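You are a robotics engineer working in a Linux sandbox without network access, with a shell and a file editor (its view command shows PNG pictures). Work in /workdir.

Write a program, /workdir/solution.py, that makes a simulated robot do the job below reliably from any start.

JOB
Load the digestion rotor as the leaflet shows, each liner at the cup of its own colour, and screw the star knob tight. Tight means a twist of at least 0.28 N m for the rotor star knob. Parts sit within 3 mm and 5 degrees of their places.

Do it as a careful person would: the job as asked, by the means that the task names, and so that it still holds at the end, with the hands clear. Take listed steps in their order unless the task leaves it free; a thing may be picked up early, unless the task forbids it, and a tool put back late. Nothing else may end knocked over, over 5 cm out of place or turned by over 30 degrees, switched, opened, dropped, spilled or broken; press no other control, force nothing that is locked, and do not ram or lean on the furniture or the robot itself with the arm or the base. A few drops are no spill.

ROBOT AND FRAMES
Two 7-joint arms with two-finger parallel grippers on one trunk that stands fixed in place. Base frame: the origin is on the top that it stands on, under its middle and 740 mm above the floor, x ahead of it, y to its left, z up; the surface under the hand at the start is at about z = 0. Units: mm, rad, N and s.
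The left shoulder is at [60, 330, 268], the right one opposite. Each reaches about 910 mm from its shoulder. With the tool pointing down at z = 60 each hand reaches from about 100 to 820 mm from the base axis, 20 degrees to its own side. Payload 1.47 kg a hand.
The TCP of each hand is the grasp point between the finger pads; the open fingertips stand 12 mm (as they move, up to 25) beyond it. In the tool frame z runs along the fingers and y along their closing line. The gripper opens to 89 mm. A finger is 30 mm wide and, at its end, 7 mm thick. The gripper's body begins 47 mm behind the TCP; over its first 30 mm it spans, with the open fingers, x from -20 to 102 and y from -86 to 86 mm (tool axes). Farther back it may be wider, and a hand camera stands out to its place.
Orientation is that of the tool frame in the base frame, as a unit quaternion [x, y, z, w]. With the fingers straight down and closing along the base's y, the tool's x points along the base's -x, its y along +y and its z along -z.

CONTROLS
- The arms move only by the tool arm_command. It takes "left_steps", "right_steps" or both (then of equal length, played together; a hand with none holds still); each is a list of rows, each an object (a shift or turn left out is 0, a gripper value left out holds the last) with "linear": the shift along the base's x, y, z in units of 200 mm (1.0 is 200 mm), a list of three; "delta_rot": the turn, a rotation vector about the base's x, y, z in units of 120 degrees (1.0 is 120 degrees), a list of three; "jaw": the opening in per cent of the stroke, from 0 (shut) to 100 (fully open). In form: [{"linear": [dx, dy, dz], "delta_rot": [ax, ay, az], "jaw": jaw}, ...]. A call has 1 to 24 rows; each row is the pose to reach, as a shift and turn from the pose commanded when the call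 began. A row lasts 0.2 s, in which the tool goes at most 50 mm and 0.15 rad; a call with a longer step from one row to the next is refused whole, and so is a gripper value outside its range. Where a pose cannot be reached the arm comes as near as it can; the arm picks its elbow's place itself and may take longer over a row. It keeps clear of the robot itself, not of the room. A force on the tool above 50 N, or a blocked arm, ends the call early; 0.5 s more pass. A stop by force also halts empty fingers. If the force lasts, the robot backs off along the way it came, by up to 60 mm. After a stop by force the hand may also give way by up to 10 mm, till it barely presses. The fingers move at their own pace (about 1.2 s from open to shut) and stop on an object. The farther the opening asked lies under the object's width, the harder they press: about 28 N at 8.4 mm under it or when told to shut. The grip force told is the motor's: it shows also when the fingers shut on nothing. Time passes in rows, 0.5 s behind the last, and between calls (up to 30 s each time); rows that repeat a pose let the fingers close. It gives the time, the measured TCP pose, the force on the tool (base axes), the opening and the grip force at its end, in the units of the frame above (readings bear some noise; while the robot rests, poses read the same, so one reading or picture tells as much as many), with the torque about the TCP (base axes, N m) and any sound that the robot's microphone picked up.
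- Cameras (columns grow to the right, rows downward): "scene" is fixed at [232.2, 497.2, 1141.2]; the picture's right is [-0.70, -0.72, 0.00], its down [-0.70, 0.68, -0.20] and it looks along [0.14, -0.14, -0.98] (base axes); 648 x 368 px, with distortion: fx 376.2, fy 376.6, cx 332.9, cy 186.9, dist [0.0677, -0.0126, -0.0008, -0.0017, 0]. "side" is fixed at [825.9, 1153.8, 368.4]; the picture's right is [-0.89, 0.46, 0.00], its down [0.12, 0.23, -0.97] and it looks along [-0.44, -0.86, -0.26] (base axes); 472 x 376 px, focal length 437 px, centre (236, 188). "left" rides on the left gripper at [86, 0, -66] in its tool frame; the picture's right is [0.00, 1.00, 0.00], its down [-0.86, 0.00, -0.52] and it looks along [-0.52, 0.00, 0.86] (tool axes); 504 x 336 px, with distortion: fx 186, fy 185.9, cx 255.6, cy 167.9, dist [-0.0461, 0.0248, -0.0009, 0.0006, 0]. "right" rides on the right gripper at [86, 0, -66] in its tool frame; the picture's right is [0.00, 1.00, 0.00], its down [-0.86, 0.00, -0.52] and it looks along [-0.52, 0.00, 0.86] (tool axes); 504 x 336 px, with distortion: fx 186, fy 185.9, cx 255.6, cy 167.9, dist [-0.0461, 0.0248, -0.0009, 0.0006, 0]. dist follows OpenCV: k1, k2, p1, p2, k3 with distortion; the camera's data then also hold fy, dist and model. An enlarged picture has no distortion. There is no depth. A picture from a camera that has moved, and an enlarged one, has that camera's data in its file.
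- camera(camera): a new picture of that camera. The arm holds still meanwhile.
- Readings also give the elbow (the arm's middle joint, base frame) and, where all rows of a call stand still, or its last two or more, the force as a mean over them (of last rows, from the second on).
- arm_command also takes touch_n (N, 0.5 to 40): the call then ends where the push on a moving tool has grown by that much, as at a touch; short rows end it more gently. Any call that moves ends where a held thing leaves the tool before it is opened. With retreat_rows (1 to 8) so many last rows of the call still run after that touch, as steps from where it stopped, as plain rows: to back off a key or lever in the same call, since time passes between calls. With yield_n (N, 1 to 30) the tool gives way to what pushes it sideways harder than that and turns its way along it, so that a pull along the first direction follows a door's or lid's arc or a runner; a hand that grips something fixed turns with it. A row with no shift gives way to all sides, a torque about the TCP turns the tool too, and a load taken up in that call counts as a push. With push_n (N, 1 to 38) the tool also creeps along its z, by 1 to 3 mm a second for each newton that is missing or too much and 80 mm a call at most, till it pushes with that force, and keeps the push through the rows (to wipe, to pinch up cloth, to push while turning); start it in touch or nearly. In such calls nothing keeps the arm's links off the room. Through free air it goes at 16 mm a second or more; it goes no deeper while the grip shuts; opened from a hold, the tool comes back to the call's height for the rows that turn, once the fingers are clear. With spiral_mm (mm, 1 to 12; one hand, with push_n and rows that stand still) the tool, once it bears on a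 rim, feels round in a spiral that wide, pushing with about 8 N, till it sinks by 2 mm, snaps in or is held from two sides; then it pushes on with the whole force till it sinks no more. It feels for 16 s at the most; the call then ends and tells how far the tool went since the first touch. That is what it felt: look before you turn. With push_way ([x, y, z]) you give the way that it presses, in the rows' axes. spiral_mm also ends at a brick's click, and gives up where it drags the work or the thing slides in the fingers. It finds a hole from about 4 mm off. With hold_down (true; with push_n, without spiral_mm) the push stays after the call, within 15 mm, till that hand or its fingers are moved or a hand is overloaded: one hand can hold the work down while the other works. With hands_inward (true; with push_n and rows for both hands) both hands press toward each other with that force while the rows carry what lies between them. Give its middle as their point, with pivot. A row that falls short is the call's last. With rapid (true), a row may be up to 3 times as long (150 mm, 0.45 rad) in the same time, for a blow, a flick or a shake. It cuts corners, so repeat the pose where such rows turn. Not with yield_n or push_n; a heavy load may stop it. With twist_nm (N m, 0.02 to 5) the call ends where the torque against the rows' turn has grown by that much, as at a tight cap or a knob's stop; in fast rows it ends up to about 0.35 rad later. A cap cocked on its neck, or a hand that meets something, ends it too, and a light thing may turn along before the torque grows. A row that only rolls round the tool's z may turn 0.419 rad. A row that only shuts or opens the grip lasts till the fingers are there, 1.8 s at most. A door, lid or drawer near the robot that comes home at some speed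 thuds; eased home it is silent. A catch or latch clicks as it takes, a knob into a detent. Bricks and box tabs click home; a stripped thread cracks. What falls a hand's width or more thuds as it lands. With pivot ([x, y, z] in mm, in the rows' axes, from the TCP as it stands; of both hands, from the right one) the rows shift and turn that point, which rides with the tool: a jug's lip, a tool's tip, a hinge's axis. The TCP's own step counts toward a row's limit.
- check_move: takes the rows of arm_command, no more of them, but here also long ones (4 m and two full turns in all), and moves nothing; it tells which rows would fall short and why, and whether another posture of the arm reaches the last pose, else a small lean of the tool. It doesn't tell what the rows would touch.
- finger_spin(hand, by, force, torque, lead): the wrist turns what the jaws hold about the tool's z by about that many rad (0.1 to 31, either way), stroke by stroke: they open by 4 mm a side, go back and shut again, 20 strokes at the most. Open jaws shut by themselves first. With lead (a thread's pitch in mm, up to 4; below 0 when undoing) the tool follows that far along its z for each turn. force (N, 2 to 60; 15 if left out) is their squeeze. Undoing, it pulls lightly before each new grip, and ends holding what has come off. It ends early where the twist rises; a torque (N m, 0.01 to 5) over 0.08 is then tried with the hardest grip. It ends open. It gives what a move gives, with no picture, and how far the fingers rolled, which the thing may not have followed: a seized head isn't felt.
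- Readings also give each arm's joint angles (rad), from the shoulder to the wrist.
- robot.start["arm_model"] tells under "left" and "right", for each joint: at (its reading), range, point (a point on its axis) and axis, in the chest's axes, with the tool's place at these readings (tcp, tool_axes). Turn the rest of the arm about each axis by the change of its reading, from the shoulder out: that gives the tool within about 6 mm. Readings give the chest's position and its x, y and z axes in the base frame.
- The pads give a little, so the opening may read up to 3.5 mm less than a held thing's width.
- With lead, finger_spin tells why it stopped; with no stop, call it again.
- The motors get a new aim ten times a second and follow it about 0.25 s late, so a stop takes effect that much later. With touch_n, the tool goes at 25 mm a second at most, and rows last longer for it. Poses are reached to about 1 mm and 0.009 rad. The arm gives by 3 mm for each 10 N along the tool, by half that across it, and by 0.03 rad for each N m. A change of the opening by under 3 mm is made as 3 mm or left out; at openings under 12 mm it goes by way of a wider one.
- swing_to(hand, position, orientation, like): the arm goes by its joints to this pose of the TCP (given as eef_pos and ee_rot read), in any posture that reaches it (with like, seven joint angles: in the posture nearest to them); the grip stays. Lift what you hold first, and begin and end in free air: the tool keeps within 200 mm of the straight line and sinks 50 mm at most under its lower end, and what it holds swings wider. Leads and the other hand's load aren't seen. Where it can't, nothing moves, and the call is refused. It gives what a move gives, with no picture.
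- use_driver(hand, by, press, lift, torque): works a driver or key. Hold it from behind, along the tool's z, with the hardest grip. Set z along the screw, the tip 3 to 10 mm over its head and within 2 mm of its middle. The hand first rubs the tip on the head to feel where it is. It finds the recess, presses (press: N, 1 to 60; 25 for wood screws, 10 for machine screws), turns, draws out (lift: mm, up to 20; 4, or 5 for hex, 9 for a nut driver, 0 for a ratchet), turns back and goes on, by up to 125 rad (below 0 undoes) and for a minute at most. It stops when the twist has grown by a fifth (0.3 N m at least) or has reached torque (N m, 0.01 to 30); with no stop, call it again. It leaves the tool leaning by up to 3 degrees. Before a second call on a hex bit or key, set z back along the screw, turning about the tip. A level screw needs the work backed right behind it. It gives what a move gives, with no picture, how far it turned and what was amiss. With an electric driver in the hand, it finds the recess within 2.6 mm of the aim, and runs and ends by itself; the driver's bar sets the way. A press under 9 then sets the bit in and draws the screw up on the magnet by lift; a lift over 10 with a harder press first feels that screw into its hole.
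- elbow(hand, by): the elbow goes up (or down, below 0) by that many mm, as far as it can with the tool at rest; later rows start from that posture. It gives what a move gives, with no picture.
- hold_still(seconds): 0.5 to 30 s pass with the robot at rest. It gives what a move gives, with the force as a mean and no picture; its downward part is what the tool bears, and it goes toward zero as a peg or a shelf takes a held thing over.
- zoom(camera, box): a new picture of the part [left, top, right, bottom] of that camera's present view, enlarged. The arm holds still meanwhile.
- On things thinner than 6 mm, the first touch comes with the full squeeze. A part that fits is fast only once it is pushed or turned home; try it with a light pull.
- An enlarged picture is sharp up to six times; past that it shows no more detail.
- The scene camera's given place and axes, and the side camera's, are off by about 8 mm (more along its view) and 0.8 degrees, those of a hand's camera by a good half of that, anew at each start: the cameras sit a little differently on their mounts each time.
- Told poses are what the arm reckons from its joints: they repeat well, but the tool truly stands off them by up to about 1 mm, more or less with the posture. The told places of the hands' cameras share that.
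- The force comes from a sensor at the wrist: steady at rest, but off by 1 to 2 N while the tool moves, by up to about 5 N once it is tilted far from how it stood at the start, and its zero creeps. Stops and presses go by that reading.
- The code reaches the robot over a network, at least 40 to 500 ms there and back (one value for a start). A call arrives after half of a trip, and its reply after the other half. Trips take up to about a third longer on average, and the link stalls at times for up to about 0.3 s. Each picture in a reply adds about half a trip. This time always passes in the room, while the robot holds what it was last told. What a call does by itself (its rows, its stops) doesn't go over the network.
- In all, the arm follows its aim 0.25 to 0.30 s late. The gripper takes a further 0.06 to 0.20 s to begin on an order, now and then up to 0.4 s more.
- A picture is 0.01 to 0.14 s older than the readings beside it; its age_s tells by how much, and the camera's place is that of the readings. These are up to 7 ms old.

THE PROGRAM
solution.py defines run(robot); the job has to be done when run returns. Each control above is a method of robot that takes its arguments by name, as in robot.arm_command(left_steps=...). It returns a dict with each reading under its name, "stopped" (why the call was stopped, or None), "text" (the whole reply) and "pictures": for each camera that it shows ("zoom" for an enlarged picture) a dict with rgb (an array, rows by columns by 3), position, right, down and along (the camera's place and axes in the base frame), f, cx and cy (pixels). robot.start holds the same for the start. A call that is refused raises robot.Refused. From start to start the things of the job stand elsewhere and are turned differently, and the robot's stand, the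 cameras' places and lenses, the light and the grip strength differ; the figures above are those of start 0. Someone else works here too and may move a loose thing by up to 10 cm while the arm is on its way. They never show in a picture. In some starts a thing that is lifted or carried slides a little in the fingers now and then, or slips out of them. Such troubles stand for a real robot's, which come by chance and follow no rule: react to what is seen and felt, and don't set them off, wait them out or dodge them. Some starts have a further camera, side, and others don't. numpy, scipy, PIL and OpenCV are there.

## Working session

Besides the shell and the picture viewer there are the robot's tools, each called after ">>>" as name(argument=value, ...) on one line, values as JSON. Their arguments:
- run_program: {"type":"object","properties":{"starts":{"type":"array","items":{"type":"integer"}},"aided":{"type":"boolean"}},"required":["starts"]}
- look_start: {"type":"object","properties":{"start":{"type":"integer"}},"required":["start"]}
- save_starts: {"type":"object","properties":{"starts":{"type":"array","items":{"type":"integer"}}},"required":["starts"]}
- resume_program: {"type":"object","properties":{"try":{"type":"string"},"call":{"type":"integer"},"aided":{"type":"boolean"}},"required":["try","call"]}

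Start 0 reads:
time: 0.0
left_eef_pos: [365.9, 526.3, 338.9]
left_ee_rot: [0.0, 1.0, 0.0, 0.0]
left_contact_force: [0.0, 0.0, 0.0]
left_moment: [0.0, 0.0, 0.0]
left_finger_gap: 88.8
left_finger_force: 0.0
left_joint angles: [-0.745, -0.394, 0.14, 2.107, 0.054, 1.426, 2.519]
left_elbow: [17.9, 281.1, 559.0]
right_eef_pos: [462.9, 6.3, 314.2]
right_ee_rot: [0.0, 1.0, 0.0, 0.0]
right_contact_force: [0.0, 0.0, 0.0]
right_moment: [0.0, 0.0, 0.0]
right_finger_gap: 88.8
right_finger_force: 0.0
right_joint angles: [0.539, 0.161, 0.173, 1.602, -0.028, 1.382, -2.426]
right_elbow: [139.1, -272.0, 548.9]
chest position: [0.1, 0.1, 267.9]
chest axes: [[1.0, 0.0, 0.0], [0.0, 1.0, 0.0], [0.0, 0.0, 1.0]]
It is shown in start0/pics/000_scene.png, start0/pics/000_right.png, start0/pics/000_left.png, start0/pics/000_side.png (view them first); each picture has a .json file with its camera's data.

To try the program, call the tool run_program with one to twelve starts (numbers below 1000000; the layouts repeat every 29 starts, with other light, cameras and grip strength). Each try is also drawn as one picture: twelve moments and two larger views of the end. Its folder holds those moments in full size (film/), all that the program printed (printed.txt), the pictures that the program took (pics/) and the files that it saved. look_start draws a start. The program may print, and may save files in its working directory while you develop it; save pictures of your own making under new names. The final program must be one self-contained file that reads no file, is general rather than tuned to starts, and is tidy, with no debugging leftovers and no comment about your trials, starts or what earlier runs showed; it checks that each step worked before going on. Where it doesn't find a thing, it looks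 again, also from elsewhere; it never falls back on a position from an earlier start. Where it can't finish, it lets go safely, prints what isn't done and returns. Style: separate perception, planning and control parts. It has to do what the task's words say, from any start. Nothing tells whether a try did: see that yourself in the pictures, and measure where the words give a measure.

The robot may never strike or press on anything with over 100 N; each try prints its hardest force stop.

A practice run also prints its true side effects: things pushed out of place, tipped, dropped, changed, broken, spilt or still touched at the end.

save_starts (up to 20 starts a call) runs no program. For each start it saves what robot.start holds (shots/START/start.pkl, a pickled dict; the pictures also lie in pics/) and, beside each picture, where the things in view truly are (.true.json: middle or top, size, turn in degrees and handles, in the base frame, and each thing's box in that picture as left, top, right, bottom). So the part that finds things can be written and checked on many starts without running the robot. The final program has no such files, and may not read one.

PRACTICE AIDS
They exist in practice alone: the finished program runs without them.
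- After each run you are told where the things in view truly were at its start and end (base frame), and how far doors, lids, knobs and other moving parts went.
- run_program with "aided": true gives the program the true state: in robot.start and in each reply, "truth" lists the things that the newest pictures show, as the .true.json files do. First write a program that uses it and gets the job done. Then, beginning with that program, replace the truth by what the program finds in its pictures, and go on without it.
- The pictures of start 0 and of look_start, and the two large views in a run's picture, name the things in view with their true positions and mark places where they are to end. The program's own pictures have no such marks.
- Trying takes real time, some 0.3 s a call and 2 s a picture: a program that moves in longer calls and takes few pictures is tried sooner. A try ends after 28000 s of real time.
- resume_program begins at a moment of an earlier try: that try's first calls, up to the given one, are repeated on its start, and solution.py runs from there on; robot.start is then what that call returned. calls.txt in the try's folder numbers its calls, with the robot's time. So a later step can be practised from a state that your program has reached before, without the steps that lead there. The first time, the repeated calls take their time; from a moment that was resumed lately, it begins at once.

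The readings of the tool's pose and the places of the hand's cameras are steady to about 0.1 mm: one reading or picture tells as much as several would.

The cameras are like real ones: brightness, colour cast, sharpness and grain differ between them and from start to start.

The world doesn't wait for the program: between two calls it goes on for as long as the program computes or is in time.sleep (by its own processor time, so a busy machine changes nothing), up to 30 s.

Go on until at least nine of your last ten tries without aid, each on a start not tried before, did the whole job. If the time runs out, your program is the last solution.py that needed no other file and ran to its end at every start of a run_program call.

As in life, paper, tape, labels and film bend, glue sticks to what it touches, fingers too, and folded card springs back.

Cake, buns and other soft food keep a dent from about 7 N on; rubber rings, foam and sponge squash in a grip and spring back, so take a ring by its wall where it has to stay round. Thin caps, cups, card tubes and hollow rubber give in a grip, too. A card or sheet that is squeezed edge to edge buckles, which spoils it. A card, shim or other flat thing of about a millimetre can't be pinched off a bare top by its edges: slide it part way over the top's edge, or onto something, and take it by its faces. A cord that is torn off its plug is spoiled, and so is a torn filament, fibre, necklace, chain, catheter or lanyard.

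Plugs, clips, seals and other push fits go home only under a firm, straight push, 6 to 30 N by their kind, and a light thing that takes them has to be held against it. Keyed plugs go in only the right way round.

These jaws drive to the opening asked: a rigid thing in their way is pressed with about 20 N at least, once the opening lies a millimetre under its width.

```bash
cd /workdir; ls -laR . | head -50; cat start0/pics/*.json; nproc; free -g; python3 -c "import cv2, scipy, numpy; print(cv2.__version__, scipy.__version__, numpy.__version__)"
```

```text
.:
total 16
drwxr-xr-x  4 agent agent 4096 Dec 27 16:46 .
drwxr-xr-x 22 root  root  4096 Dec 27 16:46 ..
drwxr-xr-x  2 agent agent 4096 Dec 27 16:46 pics
drwxr-xr-x  3 agent agent 4096 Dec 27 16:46 start0

./pics:
total 8
drwxr-xr-x 2 agent agent 4096 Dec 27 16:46 .
drwxr-xr-x 4 agent agent 4096 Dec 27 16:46 ..

./start0:
total 12
drwxr-xr-x 3 agent agent 4096 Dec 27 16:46 .
drwxr-xr-x 4 agent agent 4096 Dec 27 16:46 ..
drwxr-xr-x 2 agent agent 4096 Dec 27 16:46 pics

./start0/pics:
total 1056
drwxr-xr-x 2 agent agent   4096 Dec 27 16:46 .
drwxr-xr-x 3 agent agent   4096 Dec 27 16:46 ..
-rw-r--r-- 1 agent agent    270 Jan  1  1970 000_left.json
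-rw-r--r-- 1 agent agent 244546 Jan  1  1970 000_left.png
-rw-r--r-- 1 agent agent    265 Jan  1  1970 000_right.json
-rw-r--r-- 1 agent agent 275919 Jan  1  1970 000_right.png
-rw-r--r-- 1 agent agent    277 Jan  1  1970 000_scene.json
-rw-r--r-- 1 agent agent 260198 Jan  1  1970 000_scene.png
-rw-r--r-- 1 agent agent    195 Jan  1  1970 000_side.json
-rw-r--r-- 1 agent agent 266802 Jan  1  1970 000_side.png
{"position": [279.3, 526.7, 405.5], "right": [-0.0001, 1.0, 0.0005], "down": [0.856, -0.0001, 0.5169], "along": [0.5169, 0.0005, -0.856], "f": 186.0, "cx": 255.6, "cy": 167.9, "fy": 185.9, "dist": [-0.0461, 0.0248, -0.0009, 0.0006, 0], "model": "radial", "age_s": 0.035}{"position": [376.3, 6.6, 380.6], "right": [0.0009, 1.0, 0.0012], "down": [0.856, -0.0015, 0.517], "along": [0.517, 0.0006, -0.856], "f": 186.0, "cx": 255.6, "cy": 167.9, "fy": 185.9, "dist": [-0.0461, 0.0248, -0.0009, 0.0006, 0], "model": "radial", "age_s": 0.026}{"position": [232.2, 497.2, 1141.2], "right": [-0.6963, -0.7177, 0.0], "down": [-0.7037, 0.6827, -0.1966], "along": [0.1411, -0.1369, -0.9805], "f": 376.2, "cx": 332.9, "cy": 186.9, "fy": 376.6, "dist": [0.0677, -0.0126, -0.0008, -0.0017, 0], "model": "radial", "age_s": 0.087}{"position": [825.9, 1153.8, 368.4], "right": [-0.889, 0.4579, 0.0], "down": [0.1174, 0.2279, -0.9666], "along": [-0.4426, -0.8593, -0.2564], "f": 437.0, "cx": 236.0, "cy": 188.0, "age_s": 0.065}2
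               total        used        free      shared  buff/cache   available
Mem:               3           0           3           0           0           3
Swap:              0           0           0
4.12.0 1.16.1 2.3.5
```

View /workdir/start0/pics/000_scene.png

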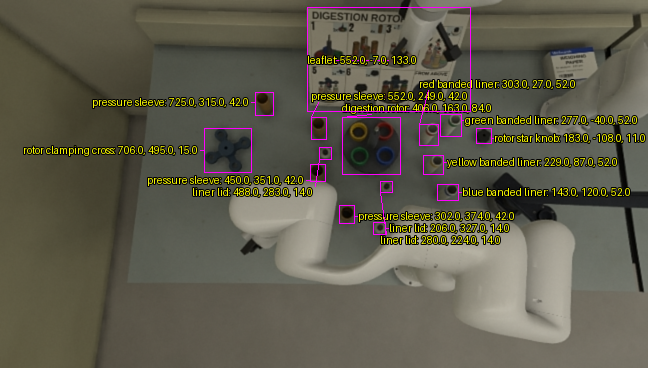

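View /workdir/start0/pics/000_right.png

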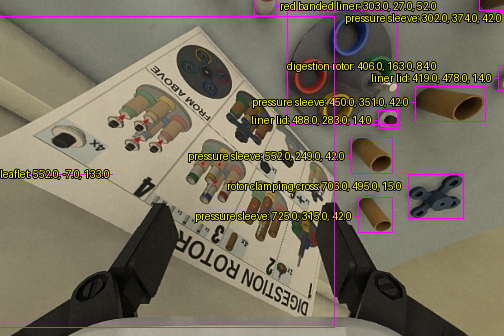

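View /workdir/start0/pics/000_left.png

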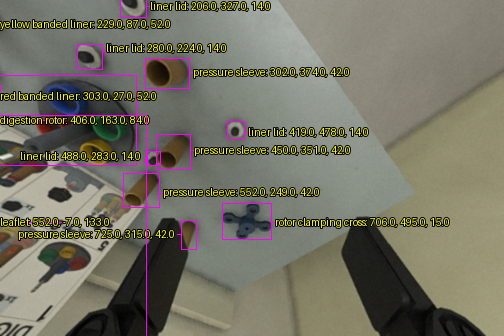

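View /workdir/start0/pics/000_side.png

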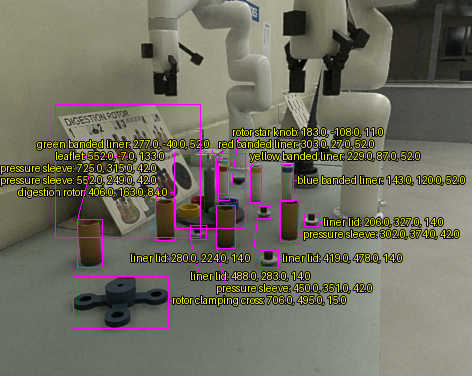

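>>> save_starts(starts=[0,1,2,3,4,5,6,7,8,9,10,11,12,13,14,15,16,17,18,19])

```text
shots/0: start.pkl, pics/000_scene.true.json, pics/000_right.true.json, pics/000_left.true.json, pics/000_side.true.json
shots/1: start.pkl, pics/000_scene.true.json, pics/000_right.true.json, pics/000_left.true.json, pics/000_side.true.json
shots/2: start.pkl, pics/000_scene.true.json, pics/000_right.true.json, pics/000_left.true.json, pics/000_side.true.json
shots/3: start.pkl, pics/000_scene.true.json, pics/000_right.true.json, pics/000_left.true.json, pics/000_side.true.json
shots/4: start.pkl, pics/000_scene.true.json, pics/000_right.true.json, pics/000_left.true.json, pics/000_side.true.json
shots/5: start.pkl, pics/000_scene.true.json, pics/000_right.true.json, pics/000_left.true.json, pics/000_side.true.json
shots/6: start.pkl, pics/000_scene.true.json, pics/000_right.true.json, pics/000_left.true.json, pics/000_side.true.json
shots/7: start.pkl, pics/000_scene.true.json, pics/000_right.true.json, pics/000_left.true.json, pics/000_side.true.json
shots/8: start.pkl, pics/000_scene.true.json, pics/000_right.true.json, pics/000_left.true.json, pics/000_side.true.json
shots/9: start.pkl, pics/000_scene.true.json, pics/000_right.true.json, pics/000_left.true.json, pics/000_side.true.json
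shots/10: start.pkl, pics/000_scene.true.json, pics/000_right.true.json, pics/000_left.true.json, pics/000_side.true.json
shots/11: start.pkl, pics/000_scene.true.json, pics/000_right.true.json, pics/000_left.true.json, pics/000_side.true.json
shots/12: start.pkl, pics/000_scene.true.json, pics/000_right.true.json, pics/000_left.true.json, pics/000_side.true.json
shots/13: start.pkl, pics/000_scene.true.json, pics/000_right.true.json, pics/000_left.true.json, pics/000_side.true.json
shots/14: start.pkl, pics/000_scene.true.json, pics/000_right.true.json, pics/000_left.true.json, pics/000_side.true.json
shots/15: start.pkl, pics/000_scene.true.json, pics/000_right.true.json, pics/000_left.true.json, pics/000_side.true.json
shots/16: start.pkl, pics/000_scene.true.json, pics/000_right.true.json, pics/000_left.true.json, pics/000_side.true.json
shots/17: start.pkl, pics/000_scene.true.json, pics/000_right.true.json, pics/000_left.true.json, pics/000_side.true.json
shots/18: start.pkl, pics/000_scene.true.json, pics/000_right.true.json, pics/000_left.true.json, pics/000_side.true.json
shots/19: start.pkl, pics/000_scene.true.json, pics/000_right.true.json, pics/000_left.true.json, pics/000_side.true.json
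```

```bash
cd /workdir; ls -R shots | head -40; cat shots/0/pics/*scene*.true.json
```

```text
shots:
0
1
10
11
12
13
14
15
16
17
18
19
2
3
4
5
6
7
8
9

shots/0:
pics
start.pkl

shots/0/pics:
000_left.json
000_left.png
000_left.true.json
000_right.json
000_right.png
000_right.true.json
000_scene.json
000_scene.png
000_scene.true.json
000_side.json
000_side.png
000_side.true.json

{"time_s": 0.0, "things": [{"name": "digestion rotor", "centre": [406.0, 163.0, 84.0], "size": [180.0, 180.0, 167.0], "yaw": 47.0, "tilt": 0, "foot_top_z": [0.0, 167.0], "box": [342, 117, 400, 174]}, {"name": "pressure sleeve", "centre": [552.0, 249.0, 42.0], "size": [40.0, 39.0, 84.0], "yaw": -98.0, "tilt": 0, "foot_top_z": [0.0, 84.0], "box": [311, 117, 326, 139]}, {"name": "red banded liner", "centre": [303.0, 27.0, 52.0], "size": [32.0, 32.0, 104.0], "yaw": 50.0, "tilt": 0, "foot_top_z": [0.0, 104.0], "box": [419, 124, 438, 145]}, {"name": "liner lid", "centre": [488.0, 283.0, 14.0], "size": [36.0, 36.0, 28.0], "yaw": -3.0, "tilt": 0, "foot_top_z": [0.0, 28.0], "box": [319, 147, 331, 159]}, {"name": "pressure sleeve", "centre": [302.0, 374.0, 42.0], "size": [40.0, 39.0, 84.0], "yaw": -142.0, "tilt": 0, "foot_top_z": [0.0, 84.0], "box": [339, 205, 354, 223]}, {"name": "yellow banded liner", "centre": [229.0, 87.0, 52.0], "size": [32.0, 32.0, 104.0], "yaw": -11.0, "tilt": 0, "foot_top_z": [0.0, 104.0], "box": [423, 155, 443, 174]}, {"name": "liner lid", "centre": [419.0, 478.0, 14.0], "size": [36.0, 36.0, 28.0], "yaw": 6.0, "tilt": 0, "foot_top_z": [0.0, 28.0]}, {"name": "pressure sleeve", "centre": [450.0, 351.0, 42.0], "size": [40.0, 39.0, 84.0], "yaw": -161.0, "tilt": 0, "foot_top_z": [0.0, 84.0], "box": [310, 164, 325, 181]}, {"name": "green banded liner", "centre": [277.0, -40.0, 52.0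], "size": [32.0, 32.0, 104.0], "yaw": -52.0, "tilt": 0, "foot_top_z": [0.0, 104.0], "box": [440, 114, 461, 136]}, {"name": "liner lid", "centre": [206.0, 327.0, 14.0], "size": [36.0, 36.0, 28.0], "yaw": 115.0, "tilt": 0, "foot_top_z": [0.0, 28.0], "box": [373, 222, 385, 234]}, {"name": "pressure sleeve", "centre": [725.0, 315.0, 42.0], "size": [40.0, 39.0, 84.0], "yaw": -88.0, "tilt": 0, "foot_top_z": [0.0, 84.0], "box": [255, 92, 273, 115]}, {"name": "blue banded liner", "centre": [143.0, 120.0, 52.0], "size": [32.0, 32.0, 104.0], "yaw": 31.0, "tilt": 0, "foot_top_z": [0.0, 104.0], "box": [437, 184, 458, 200]}, {"name": "liner lid", "centre": [280.0, 224.0, 14.0], "size": [36.0, 36.0, 28.0], "yaw": 34.0, "tilt": 0, "foot_top_z": [0.0, 28.0], "box": [380, 181, 392, 192]}, {"name": "rotor clamping cross", "centre": [706.0, 495.0, 15.0], "size": [117.0, 117.0, 30.0], "yaw": 27.0, "tilt": 0, "foot_top_z": [0.0, 30.0], "box": [204, 128, 251, 172]}, {"name": "rotor star knob", "centre": [183.0, -108.0, 11.0], "size": [44.0, 42.0, 21.0], "yaw": 150.0, "tilt": 0, "foot_top_z": [0.0, 21.0], "box": [476, 128, 491, 143]}, {"name": "leaflet", "centre": [552.0, -7.0, 133.0], "size": [420.0, 193.0, 265.0], "yaw": -137.0, "tilt": 0, "foot_top_z": [0.0, 265.0], "box": [307, 7, 470, 111]}]}
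```

>>> save_starts(starts=[20,21,22,23,24,25,26,27,28,29,30,31,32,33,34,35,36,37,38,39])

```text
shots/20: start.pkl, pics/000_scene.true.json, pics/000_right.true.json, pics/000_left.true.json, pics/000_side.true.json
shots/21: start.pkl, pics/000_scene.true.json, pics/000_right.true.json, pics/000_left.true.json, pics/000_side.true.json
shots/22: start.pkl, pics/000_scene.true.json, pics/000_right.true.json, pics/000_left.true.json, pics/000_side.true.json
shots/23: start.pkl, pics/000_scene.true.json, pics/000_right.true.json, pics/000_left.true.json, pics/000_side.true.json
start 24: the simulator could not run this start; take another
shots/25: start.pkl, pics/000_scene.true.json, pics/000_right.true.json, pics/000_left.true.json, pics/000_side.true.json
shots/26: start.pkl, pics/000_scene.true.json, pics/000_right.true.json, pics/000_left.true.json, pics/000_side.true.json
shots/27: start.pkl, pics/000_scene.true.json, pics/000_right.true.json, pics/000_left.true.json, pics/000_side.true.json
shots/28: start.pkl, pics/000_scene.true.json, pics/000_right.true.json, pics/000_left.true.json, pics/000_side.true.json
shots/29: start.pkl, pics/000_scene.true.json, pics/000_right.true.json, pics/000_left.true.json, pics/000_side.true.json
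shots/30: start.pkl, pics/000_scene.true.json, pics/000_right.true.json, pics/000_left.true.json, pics/000_side.true.json
shots/31: start.pkl, pics/000_scene.true.json, pics/000_right.true.json, pics/000_left.true.json, pics/000_side.true.json
shots/32: start.pkl, pics/000_scene.true.json, pics/000_right.true.json, pics/000_left.true.json, pics/000_side.true.json
shots/33: start.pkl, pics/000_scene.true.json, pics/000_right.true.json, pics/000_left.true.json, pics/000_side.true.json
shots/34: start.pkl, pics/000_scene.true.json, pics/000_right.true.json, pics/000_left.true.json, pics/000_side.true.json
shots/35: start.pkl, pics/000_scene.true.json, pics/000_right.true.json, pics/000_left.true.json, pics/000_side.true.json
shots/36: start.pkl, pics/000_scene.true.json, pics/000_right.true.json, pics/000_left.true.json, pics/000_side.true.json
shots/37: start.pkl, pics/000_scene.true.json, pics/000_right.true.json, pics/000_left.true.json, pics/000_side.true.json
shots/38: start.pkl, pics/000_scene.true.json, pics/000_right.true.json, pics/000_left.true.json, pics/000_side.true.json
shots/39: start.pkl, pics/000_scene.true.json, pics/000_right.true.json, pics/000_left.true.json, pics/000_side.true.json
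```

```bash
cd /workdir; python3 -c "
import pickle, json, numpy as np
s=pickle.load(open('shots/0/start.pkl','rb'))
for k,v in s.items():
    if k=='pictures':
        for c,p in v.items(): print(c,{a:(b if a!='rgb' else b.shape) for a,b in p.items()})
    else: print(k,repr(v)[:3000])
"
mkdir -p view; python3 -c "
import cv2, numpy as np
for n in range(0,20,6):
    ims=[cv2.imread(f'/workdir/shots/{i}/pics/000_scene.png') for i in range(n,min(n+6,20))]
    while len(ims)<6: ims.append(ims[0]*0)
    cv2.imwrite(f'/workdir/view/sc{n}.png',np.vstack([np.hstack(ims[i:i+2]) for i in (0,2,4)]))
"
```

```text
stopped None
text 'time: 0.0\nleft_eef_pos: [365.9, 526.3, 338.9]\nleft_ee_rot: [0.0, 1.0, 0.0, 0.0]\nleft_contact_force: [0.0, 0.0, 0.0]\nleft_moment: [0.0, 0.0, 0.0]\nleft_finger_gap: 88.8\nleft_finger_force: 0.0\nleft_joint angles: [-0.745, -0.394, 0.14, 2.107, 0.054, 1.426, 2.519]\nleft_elbow: [17.9, 281.1, 559.0]\nright_eef_pos: [462.9, 6.3, 314.2]\nright_ee_rot: [0.0, 1.0, 0.0, 0.0]\nright_contact_force: [0.0, 0.0, 0.0]\nright_moment: [0.0, 0.0, 0.0]\nright_finger_gap: 88.8\nright_finger_force: 0.0\nright_joint angles: [0.539, 0.161, 0.173, 1.602, -0.028, 1.382, -2.426]\nright_elbow: [139.1, -272.0, 548.9]\nchest position: [0.1, 0.1, 267.9]\nchest axes: [[1.0, 0.0, 0.0], [0.0, 1.0, 0.0], [0.0, 0.0, 1.0]]'
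time 0.0
left_eef_pos [365.9, 526.3, 338.9]
left_ee_rot [0.0, 1.0, 0.0, 0.0]
left_contact_force [0.0, 0.0, 0.0]
left_moment [0.0, 0.0, 0.0]
left_finger_gap 88.8
left_finger_force 0.0
left_joint angles [-0.745, -0.394, 0.14, 2.107, 0.054, 1.426, 2.519]
left_elbow [17.9, 281.1, 559.0]
right_eef_pos [462.9, 6.3, 314.2]
right_ee_rot [0.0, 1.0, 0.0, 0.0]
right_contact_force [0.0, 0.0, 0.0]
right_moment [0.0, 0.0, 0.0]
right_finger_gap 88.8
right_finger_force 0.0
right_joint angles [0.539, 0.161, 0.173, 1.602, -0.028, 1.382, -2.426]
right_elbow [139.1, -272.0, 548.9]
chest position [0.1, 0.1, 267.9]
chest axes [[1.0, 0.0, 0.0], [0.0, 1.0, 0.0], [0.0, 0.0, 1.0]]
scene {'position': array([ 232.2,  497.2, 1141.2]), 'right': array([-0.6963, -0.7177,  0.    ]), 'down': array([-0.7037,  0.6827, -0.1966]), 'along': array([ 0.1411, -0.1369, -0.9805]), 'f': 376.2, 'cx': 332.9, 'cy': 186.9, 'fy': 376.6, 'dist': array([ 0.0677, -0.0126, -0.0008, -0.0017,  0.    ]), 'model': 'radial', 'age_s': 0.087, 'rgb': (368, 648, 3)}
right {'position': array([376.3,   6.6, 380.6]), 'right': array([9.0e-04, 1.0e+00, 1.2e-03]), 'down': array([ 0.856 , -0.0015,  0.517 ]), 'along': array([ 5.17e-01,  6.00e-04, -8.56e-01]), 'f': 186.0, 'cx': 255.6, 'cy': 167.9, 'fy': 185.9, 'dist': array([-0.0461,  0.0248, -0.0009,  0.0006,  0.    ]), 'model': 'radial', 'age_s': 0.026, 'rgb': (336, 504, 3)}
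left {'position': array([279.3, 526.7, 405.5]), 'right': array([-1.e-04,  1.e+00,  5.e-04]), 'down': array([ 8.560e-01, -1.000e-04,  5.169e-01]), 'along': array([ 5.169e-01,  5.000e-04, -8.560e-01]), 'f': 186.0, 'cx': 255.6, 'cy': 167.9, 'fy': 185.9, 'dist': array([-0.0461,  0.0248, -0.0009,  0.0006,  0.    ]), 'model': 'radial', 'age_s': 0.035, 'rgb': (336, 504, 3)}
side {'position': array([ 825.9, 1153.8,  368.4]), 'right': array([-0.889 ,  0.4579,  0.    ]), 'down': array([ 0.1174,  0.2279, -0.9666]), 'along': array([-0.4426, -0.8593, -0.2564]), 'f': 437.0, 'cx': 236.0, 'cy': 188.0, 'age_s': 0.065, 'rgb': (376, 472, 3)}
arm_model {'left': {'at': [-0.74473, -0.3941, 0.13945, 2.10626, 0.05428, 1.42663, 2.51868], 'range': [[-3.05433, 3.05433], [-2.02458, 2.05949], [-3.05433, 3.05433], [-0.05236, 3.15905], [-3.05433, 3.05433], [-1.65806, 3.10669], [-3.05433, 3.05433]], 'point': [[60.0, 330.0, 0.0], [60.0, 330.0, 0.0], [-22.7, 253.8, 270.6], [17.5, 280.9, 290.5], [304.1, 482.0, 317.7], [304.1, 482.0, 317.7], [365.8, 526.3, 220.7]], 'axis': [[0.0, 0.0, -1.0], [-0.6778, 0.7352, 0.0], [0.2823, 0.2602, -0.9234], [-0.5769, 0.8151, 0.0534], [-0.8033, -0.5779, 0.1442], [-0.5841, 0.8117, -0.0003], [0.0002, 0.0005, 1.0]], 'slides': [False, False, False, False, False, False, False], 'tcp': [365.8, 526.2, 70.9], 'tool_axes': [[-1.0, -0.0008, 0.0002], [-0.0008, 1.0, -0.0005], [-0.0002, -0.0005, -1.0]]}, 'right': {'at': [0.53931, 0.15987, 0.17314, 1.60186, -0.02793, 1.38213, -2.42583], 'range': [[-3.05433, 3.05433], [-2.02458, 2.05949], [-3.05433, 3.05433], [-0.05236, 3.15905], [-3.05433, 3.05433], [-1.65806, 3.10669], [-3.05433, 3.05433]], 'point': [[60.0, -330.0, 0.0], [60.0, -330.0, 0.0], [100.0, -306.0, 289.3], [139.2, -272.1, 281.1], [405.5, -43.5, 292.9], [405.5, -43.5, 292.9], [462.9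, 6.4, 195.9]], 'axis': [[0.0, 0.0, 1.0], [-0.5135, 0.8581, 0.0], [0.1367, 0.0818, 0.9872], [-0.6518, 0.7579, 0.0274], [0.7414, 0.6444, -0.1875], [-0.656, 0.7548, 0.0], [0.0, 0.0, -1.0]], 'slides': [False, False, False, False, False, False, False], 'tcp': [462.9, 6.4, 46.1], 'tool_axes': [[-1.0, 0.0003, 0.0], [0.0003, 1.0, 0.0], [0.0, 0.0, -1.0]]}}
```

View /workdir/view/sc0.png

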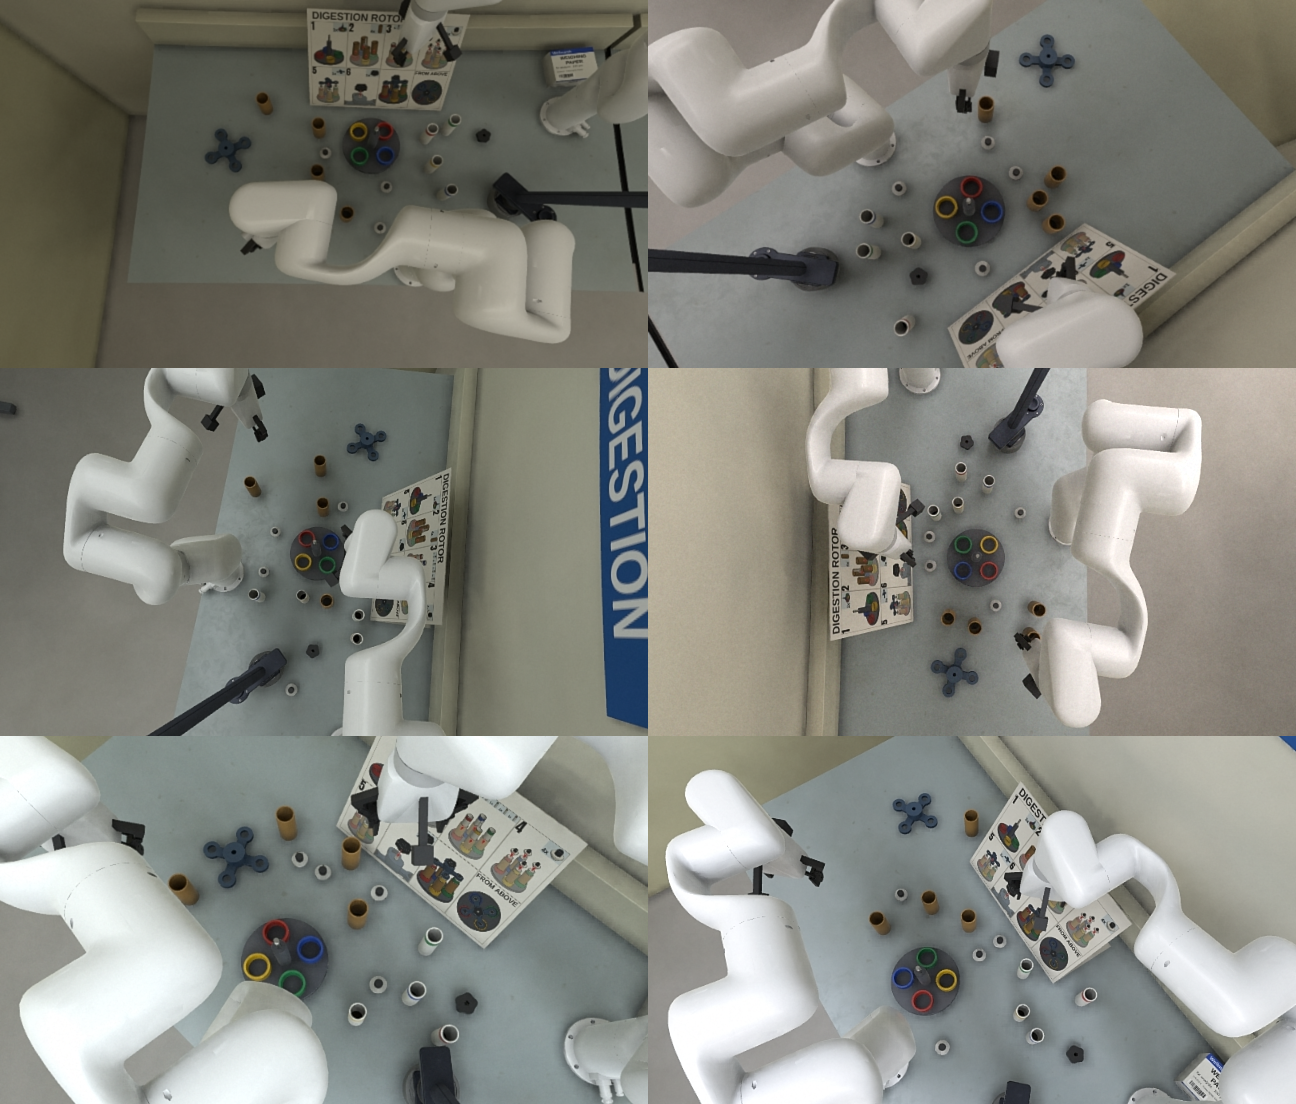

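View /workdir/view/sc6.png

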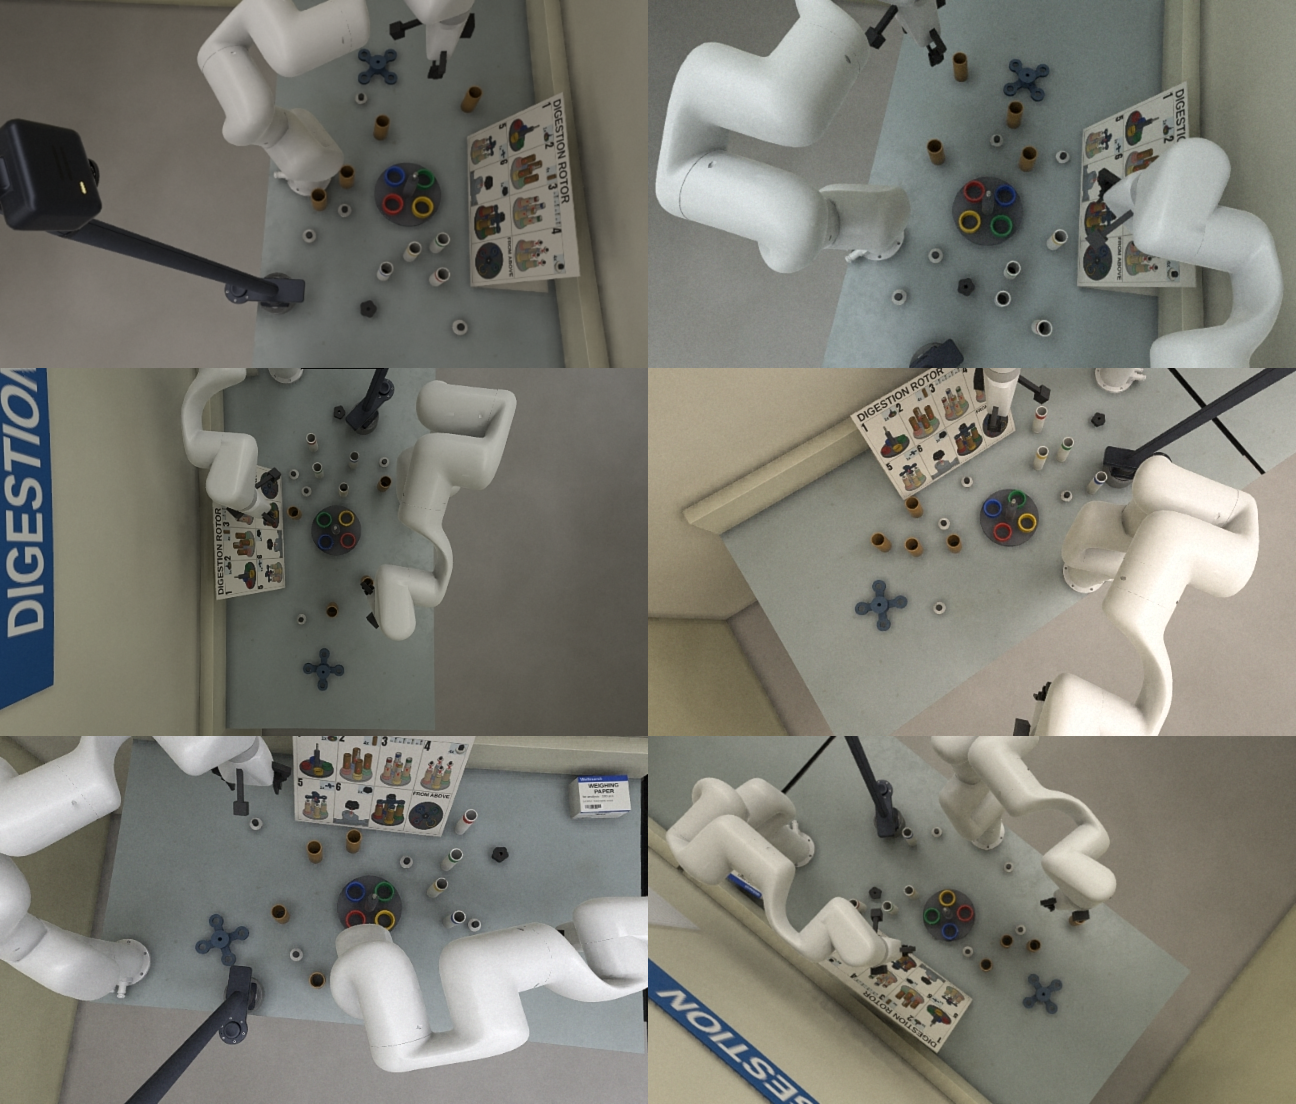

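```bash
cd /workdir; cat > truth.py <<'E'
import json,glob,pickle,os
import numpy as np
def things(n):
    out=[]
    for f in sorted(glob.glob(f'/workdir/shots/{n}/pics/*.true.json')):
        for t in json.load(open(f))['things']:
            if not any(o['name']==t['name'] and o['centre']==t['centre'] for o in out): out.append(t)
    return out
def start(n): return pickle.load(open(f'/workdir/shots/{n}/start.pkl','rb'))
E
python3 -c "
from truth import *
for n in range(40):
    if n==24: continue
    T=things(n); s=start(n)
    r=[t for t in T if t['name']=='digestion rotor'][0]; l=[t for t in T if t['name']=='leaflet'][0]
    print(n,len(T),'rotor',r['centre'],r['size'],r['yaw'],'leaf',l['centre'],l['yaw'],'L',s['left_eef_pos'],'R',s['right_eef_pos'],s['pictures']['scene']['position'],'side' in s['pictures'])
print(set((t['name'],tuple(t['size'])) for n in range(40) if n!=24 for t in things(n)))
"
```

```text
0 16 rotor [406.0, 163.0, 84.0] [180.0, 180.0, 167.0] 47.0 leaf [552.0, -7.0, 133.0] -137.0 L [365.9, 526.3, 338.9] R [462.9, 6.3, 314.2] [ 232.2  497.2 1141.2] True
1 16 rotor [335.0, 193.0, 84.0] [180.0, 180.0, 167.0] -132.0 leaf [546.0, -8.0, 133.0] -135.0 L [301.2, 410.4, 253.9] R [520.0, 9.8, 293.0] [ 365.9   48.7 1020. ] True
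2 16 rotor [339.0, 198.0, 84.0] [180.0, 180.0, 167.0] -135.0 leaf [558.0, 2.0, 133.0] -134.0 L [380.3, 515.4, 322.5] R [388.8, 49.7, 311.6] [ 236.6  -37.6 1156.3] True
3 16 rotor [339.0, 198.0, 84.0] [180.0, 180.0, 167.0] -135.0 leaf [540.0, -17.0, 133.0] -133.0 L [408.8, 453.2, 319.3] R [461.5, 30.9, 258.0] [ 380.7  203.8 1117.3] True
4 16 rotor [263.0, 273.0, 84.0] [180.0, 180.0, 167.0] 152.0 leaf [487.0, -63.0, 133.0] -135.0 L [376.8, 518.3, 305.9] R [388.0, 53.9, 346.5] [ 28.2 173.4 993.8] True
5 16 rotor [273.0, 273.0, 84.0] [180.0, 180.0, 167.0] -37.0 leaf [547.0, 14.0, 133.0] -137.0 L [389.3, 535.6, 315.2] R [461.4, 27.9, 258.5] [  86.6   95.  1124.3] TrueTraceback (most recent call last):
  File "<string>", line 6, in <module>
    r=[t for t in T if t['name']=='digestion rotor'][0]; l=[t for t in T if t['name']=='leaflet'][0]
                                                           ~~~~~~~~~~~~~~~~~~~~~~~~~~~~~~~~~~~~~~^^^
IndexError: list index out of range
```

```bash
cd /workdir; python3 -c "
from truth import *
for n in range(40):
    if n==24: continue
    T=things(n); s=start(n)
    r=[t for t in T if t['name']=='digestion rotor'][0]; l=[t for t in T if t['name']=='leaflet']
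    print(n,len(T),'rotor',r['centre'],r['yaw'],'leaf',(l[0]['centre'],l[0]['yaw']) if l else None,'L',s['left_eef_pos'],'R',s['right_eef_pos'],s['pictures']['scene']['position'],'side' in s['pictures'], s['chest position'], s['arm_model']['left']['point'][0],s['arm_model']['right']['point'][0])
for x in sorted(set((t['name'],tuple(t['size'])) for n in range(40) if n!=24 for t in things(n))): print(x)
"; python3 -c "import matplotlib; print(matplotlib.__version__)"; pip list 2>/dev/null
```

```text
0 16 rotor [406.0, 163.0, 84.0] 47.0 leaf ([552.0, -7.0, 133.0], -137.0) L [365.9, 526.3, 338.9] R [462.9, 6.3, 314.2] [ 232.2  497.2 1141.2] True [0.1, 0.1, 267.9] [60.0, 330.0, 0.0] [60.0, -330.0, 0.0]
1 16 rotor [335.0, 193.0, 84.0] -132.0 leaf ([546.0, -8.0, 133.0], -135.0) L [301.2, 410.4, 253.9] R [520.0, 9.8, 293.0] [ 365.9   48.7 1020. ] True [-0.0, -0.2, 268.1] [60.0, 330.0, 0.0] [60.0, -330.0, 0.0]
2 16 rotor [339.0, 198.0, 84.0] -135.0 leaf ([558.0, 2.0, 133.0], -134.0) L [380.3, 515.4, 322.5] R [388.8, 49.7, 311.6] [ 236.6  -37.6 1156.3] True [0.2, -0.0, 267.9] [60.0, 330.0, 0.0] [60.0, -330.0, 0.0]
3 16 rotor [339.0, 198.0, 84.0] -135.0 leaf ([540.0, -17.0, 133.0], -133.0) L [408.8, 453.2, 319.3] R [461.5, 30.9, 258.0] [ 380.7  203.8 1117.3] True [-0.1, -0.1, 267.8] [60.0, 330.0, 0.0] [60.0, -330.0, 0.0]
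4 16 rotor [263.0, 273.0, 84.0] 152.0 leaf ([487.0, -63.0, 133.0], -135.0) L [376.8, 518.3, 305.9] R [388.0, 53.9, 346.5] [ 28.2 173.4 993.8] True [-0.1, -0.0, 268.0] [60.0, 330.0, 0.0] [60.0, -330.0, 0.0]
5 16 rotor [273.0, 273.0, 84.0] -37.0 leaf ([547.0, 14.0, 133.0], -137.0) L [389.3, 535.6, 315.2] R [461.4, 27.9, 258.5] [  86.6   95.  1124.3] True [0.0, 0.0, 267.9] [60.0, 330.0, 0.0] [60.0, -330.0, 0.0]
6 16 rotor [333.0, 281.0, 84.0] -4.0 leaf None L [350.8, 493.1, 344.0] R [665.3, -329.7, 216.0] [ 166.6 -130.2 1258.2] True [0.1, -0.1, 267.9] [60.0, 330.0, 0.0] [60.0, -330.0, 0.0]
7 16 rotor [316.0, 218.0, 84.0] -134.0 leaf ([591.0, 27.0, 133.0], -133.0) L [372.2, 521.6, 310.5] R [462.9, 6.3, 281.4] [150.8  29.9 992.3] True [-0.1, 0.1, 268.0] [60.0, 330.0, 0.0] [60.0, -330.0, 0.0]
8 16 rotor [348.0, 206.0, 84.0] -131.0 leaf ([553.0, 2.0, 133.0], -133.0) L [409.2, 456.1, 255.7] R [463.4, 6.5, 253.4] [ 389.7  269.1 1211.5] True [0.0, 0.1, 268.0] [60.0, 330.0, 0.0] [60.0, -330.0, 0.0]
9 16 rotor [308.0, 208.0, 84.0] -147.0 leaf ([557.0, 0.0, 133.0], -135.0) L [185.9, 709.6, 327.5] R [389.1, 43.3, 307.0] [ 330.1  564.7 1147.8] True [-0.0, -0.0, 267.9] [60.0, 330.0, 0.0] [60.0, -330.0, 0.0]
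10 16 rotor [269.0, -314.0, 84.0] -85.0 leaf ([592.0, -295.0, 133.0], -92.0) L [461.9, -26.7, 293.5] R [186.2, -709.9, 261.4] [  53.8 -239.4 1117.9] True [0.0, 0.0, 267.9] [60.0, 330.0, 0.0] [60.0, -330.0, 0.0]
11 16 rotor [339.0, 173.0, 84.0] -136.0 leaf ([562.0, 5.0, 133.0], -132.0) L [383.2, 513.2, 352.5] R [462.4, 22.0, 319.8] [ 518.5  276.7 1448.1] True [-0.0, -0.2, 268.0] [60.0, 330.0, 0.0] [60.0, -330.0, 0.0]
12 16 rotor [253.0, 204.0, 84.0] -66.0 leaf ([511.0, -62.0, 133.0], -135.0) L [364.1, 527.3, 317.6] R [458.8, 66.6, 258.5] [ 136.2  -53.7 1096.3] True [0.1, 0.1, 268.0] [60.0, 330.0, 0.0] [60.0, -330.0, 0.0]
13 16 rotor [184.0, 174.0, 84.0] -47.0 leaf ([500.0, -44.0, 133.0], -133.0) L [368.4, 368.1, 355.7] R [462.2, 22.2, 293.5] [ 582.3  297.8 1044.5] True [0.0, 0.0, 267.9] [60.0, 330.0, 0.0] [60.0, -330.0, 0.0]
14 16 rotor [355.0, -229.0, 84.0] -51.0 leaf ([564.0, 0.0, 133.0], -44.0) L [460.7, -46.5, 230.5] R [367.4, -554.3, 335.7] [  62.1  -36.3 1136.9] True [-0.0, -0.1, 268.1] [60.0, 330.0, 0.0] [60.0, -330.0, 0.0]
15 16 rotor [333.0, 221.0, 84.0] -127.0 leaf ([529.0, -26.0, 133.0], -135.0) L [390.3, 508.2, 284.6] R [454.7, 87.5, 270.0] [ 128.5  296.8 1068. ] True [-0.0, -0.1, 268.1] [60.0, 330.0, 0.0] [60.0, -330.0, 0.0]
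16 16 rotor [341.0, 211.0, 84.0] -137.0 leaf ([531.0, -16.0, 133.0], -134.0) L [408.4, 493.9, 300.1] R [462.4, 25.4, 275.3] [ 461.2  320.5 1081.8] True [-0.0, -0.0, 268.0] [60.0, 330.0, 0.0] [60.0, -330.0, 0.0]
17 16 rotor [339.0, 222.0, 84.0] 47.0 leaf ([523.0, -25.0, 133.0], -135.0) L [358.0, 465.7, 350.1] R [389.4, 42.7, 351.2] [ 387.6  622.1 1101.2] True [0.0, 0.1, 267.9] [60.0, 330.0, 0.0] [60.0, -330.0, 0.0]
18 16 rotor [382.0, 139.0, 84.0] -37.0 leaf ([544.0, -25.0, 133.0], -136.0) L [430.4, 497.0, 355.3] R [390.3, 32.7, 326.7] [ 159.7  185.9 1091.2] True [-0.0, 0.1, 268.0] [60.0, 330.0, 0.0] [60.0, -330.0, 0.0]
19 16 rotor [323.0, 187.0, 84.0] -141.0 leaf ([513.0, -30.0, 133.0], -135.0) L [396.6, 487.3, 267.3] R [461.9, 26.7, 272.2] [ 505.5  299.4 1112.1] True [-0.0, -0.0, 268.0] [60.0, 330.0, 0.0] [60.0, -330.0, 0.0]
20 16 rotor [332.0, 178.0, 84.0] -131.0 leaf ([604.0, 44.0, 133.0], -138.0) L [387.3, 511.3, 284.7] R [462.7, 9.7, 291.4] [ 682.   518.1 1061.9] True [0.0, 0.0, 267.8] [60.0, 330.0, 0.0] [60.0, -330.0, 0.0]
21 16 rotor [330.0, -172.0, 84.0] -137.0 leaf ([591.0, -32.0, 133.0], -45.0) L [461.3, -32.1, 288.3] R [444.0, -461.8, 272.4] [ 152.4   25.3 1059.3] True [0.1, -0.0, 267.9] [60.0, 330.0, 0.0] [60.0, -330.0, 0.0]
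22 16 rotor [302.0, 165.0, 84.0] -130.0 leaf ([500.0, -54.0, 133.0], -135.0) L [369.2, 419.3, 305.6] R [462.1, 22.2, 267.7] [ 262.9   18.6 1045.4] True [0.1, 0.1, 267.9] [60.0, 330.0, 0.0] [60.0, -330.0, 0.0]
23 16 rotor [339.0, 198.0, 84.0] -135.0 leaf ([560.0, -1.0, 133.0], -134.0) L [343.6, 482.1, 359.8] R [502.1, 25.0, 264.8] [ 483.2  248.6 1046.4] True [-0.2, -0.1, 268.0] [60.0, 330.0, 0.0] [60.0, -330.0, 0.0]
25 16 rotor [365.0, 160.0, 84.0] 127.0 leaf ([556.0, 23.0, 133.0], -132.0) L [426.1, 478.4, 291.9] R [384.3, 74.1, 339.0] [ 223.9   37.9 1064.9] True [-0.1, -0.2, 268.0] [60.0, 330.0, 0.0] [60.0, -330.0, 0.0]
26 16 rotor [347.0, 205.0, 84.0] -138.0 leaf ([544.0, -19.0, 133.0], -134.0) L [378.3, 483.5, 316.8] R [388.0, 53.4, 325.5] [ 139.   426.3 1116.6] True [0.1, 0.0, 268.1] [60.0, 330.0, 0.0] [60.0, -330.0, 0.0]
27 16 rotor [258.0, 253.0, 84.0] -42.0 leaf ([550.0, -21.0, 133.0], -136.0) L [371.1, 522.8, 338.7] R [459.5, 56.3, 270.1] [ 409.2  250.8 1065.7] True [-0.1, 0.0, 268.1] [60.0, 330.0, 0.0] [60.0, -330.0, 0.0]
28 16 rotor [320.0, 174.0, 84.0] -133.0 leaf ([577.0, 12.0, 133.0], -135.0) L [385.6, 512.3, 329.2] R [387.8, 55.8, 327.4] [ 229.4  236.5 1117. ] True [0.0, -0.1, 268.1] [60.0, 330.0, 0.0] [60.0, -330.0, 0.0]
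29 16 rotor [406.0, 163.0, 84.0] 47.0 leaf ([552.0, -7.0, 133.0], -137.0) L [343.6, 414.6, 353.8] R [387.0, 59.1, 315.8] [ 254.6  765.4 1438.3] True [-0.1, -0.1, 268.0] [60.0, 330.0, 0.0] [60.0, -330.0, 0.0]
30 16 rotor [336.0, 193.0, 84.0] -132.0 leaf ([546.0, -8.0, 133.0], -135.0) L [289.3, 410.2, 273.5] R [387.8, 53.2, 332.7] [ 456.5  431.3 1054.4] True [-0.1, 0.1, 268.0] [60.0, 330.0, 0.0] [60.0, -330.0, 0.0]
31 16 rotor [339.0, 198.0, 84.0] -135.0 leaf ([558.0, 2.0, 133.0], -134.0) L [373.3, 520.6, 310.5] R [389.2, 44.6, 308.7] [ 142.4  -64.3 1138.2] True [0.0, -0.0, 268.1] [60.0, 330.0, 0.0] [60.0, -330.0, 0.0]
32 16 rotor [339.0, 198.0, 84.0] -135.0 leaf ([540.0, -17.0, 133.0], -133.0) L [422.7, 481.7, 270.8] R [385.4, 69.1, 335.9] [ 538.1  318.5 1091.4] True [-0.1, -0.1, 268.2] [60.0, 330.0, 0.0] [60.0, -330.0, 0.0]
33 16 rotor [263.0, 273.0, 84.0] 152.0 leaf ([487.0, -63.0, 133.0], -135.0) L [370.5, 522.8, 348.5] R [462.3, 20.6, 298.3] [ 189.7  337.4 1016.5] True [0.1, 0.0, 267.9] [60.0, 330.0, 0.0] [60.0, -330.0, 0.0]
34 16 rotor [273.0, 273.0, 84.0] -37.0 leaf ([547.0, 14.0, 133.0], -137.0) L [396.4, 503.6, 281.1] R [459.3, 50.2, 262.9] [  59.8  -69.3 1449.7] True [-0.1, 0.1, 268.1] [60.0, 330.0, 0.0] [60.0, -330.0, 0.0]
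35 16 rotor [333.0, 281.0, 84.0] -4.0 leaf None L [186.4, 709.9, 314.2] R [665.1, -329.8, 216.0] [ 372.4 -224.  1218.9] True [-0.1, 0.1, 267.9] [60.0, 330.0, 0.0] [60.0, -330.0, 0.0]
36 16 rotor [316.0, 218.0, 84.0] -134.0 leaf ([591.0, 27.0, 133.0], -133.0) L [425.8, 478.9, 306.3] R [385.2, 68.4, 351.5] [ 467.9  302.2 1059.9] True [0.0, 0.1, 267.9] [60.0, 330.0, 0.0] [60.0, -330.0, 0.0]
37 16 rotor [348.0, 206.0, 84.0] -131.0 leaf ([553.0, 2.0, 133.0], -133.0) L [423.4, 480.8, 251.2] R [462.2, -19.6, 326.3] [ 538.2  286.1 1190.6] True [-0.1, -0.1, 267.9] [60.0, 330.0, 0.0] [60.0, -330.0, 0.0]
38 16 rotor [308.0, 208.0, 84.0] -147.0 leaf ([557.0, 0.0, 133.0], -135.0) L [405.9, 522.1, 259.1] R [459.3, 56.3, 275.4] [  54.6  324.3 1139.7] True [0.1, 0.1, 267.9] [60.0, 330.0, 0.0] [60.0, -330.0, 0.0]
39 16 rotor [268.0, -314.0, 84.0] -85.0 leaf ([592.0, -295.0, 133.0], -92.0) L [455.0, -85.2, 285.5] R [386.3, -527.3, 361.0] [ 287.  -219.7 1132.4] True [0.1, -0.0, 268.1] [60.0, 330.0, 0.0] [60.0, -330.0, 0.0]
('blue banded liner', (32.0, 32.0, 104.0))
('digestion rotor', (180.0, 180.0, 167.0))
('green banded liner', (32.0, 32.0, 104.0))
('leaflet', (420.0, 193.0, 265.0))
('liner lid', (36.0, 36.0, 28.0))
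('pressure sleeve', (40.0, 39.0, 84.0))
('red banded liner', (32.0, 32.0, 104.0))
('rotor clamping cross', (117.0, 117.0, 30.0))
('rotor star knob', (44.0, 42.0, 21.0))
('weighing paper box', (130.0, 100.0, 50.0))
('yellow banded liner', (32.0, 32.0, 104.0))Traceback (most recent call last):
  File "<string>", line 1, in <module>
    import matplotlib; print(matplotlib.__version__)
    ^^^^^^^^^^^^^^^^^
ModuleNotFoundError: No module named 'matplotlib'
```

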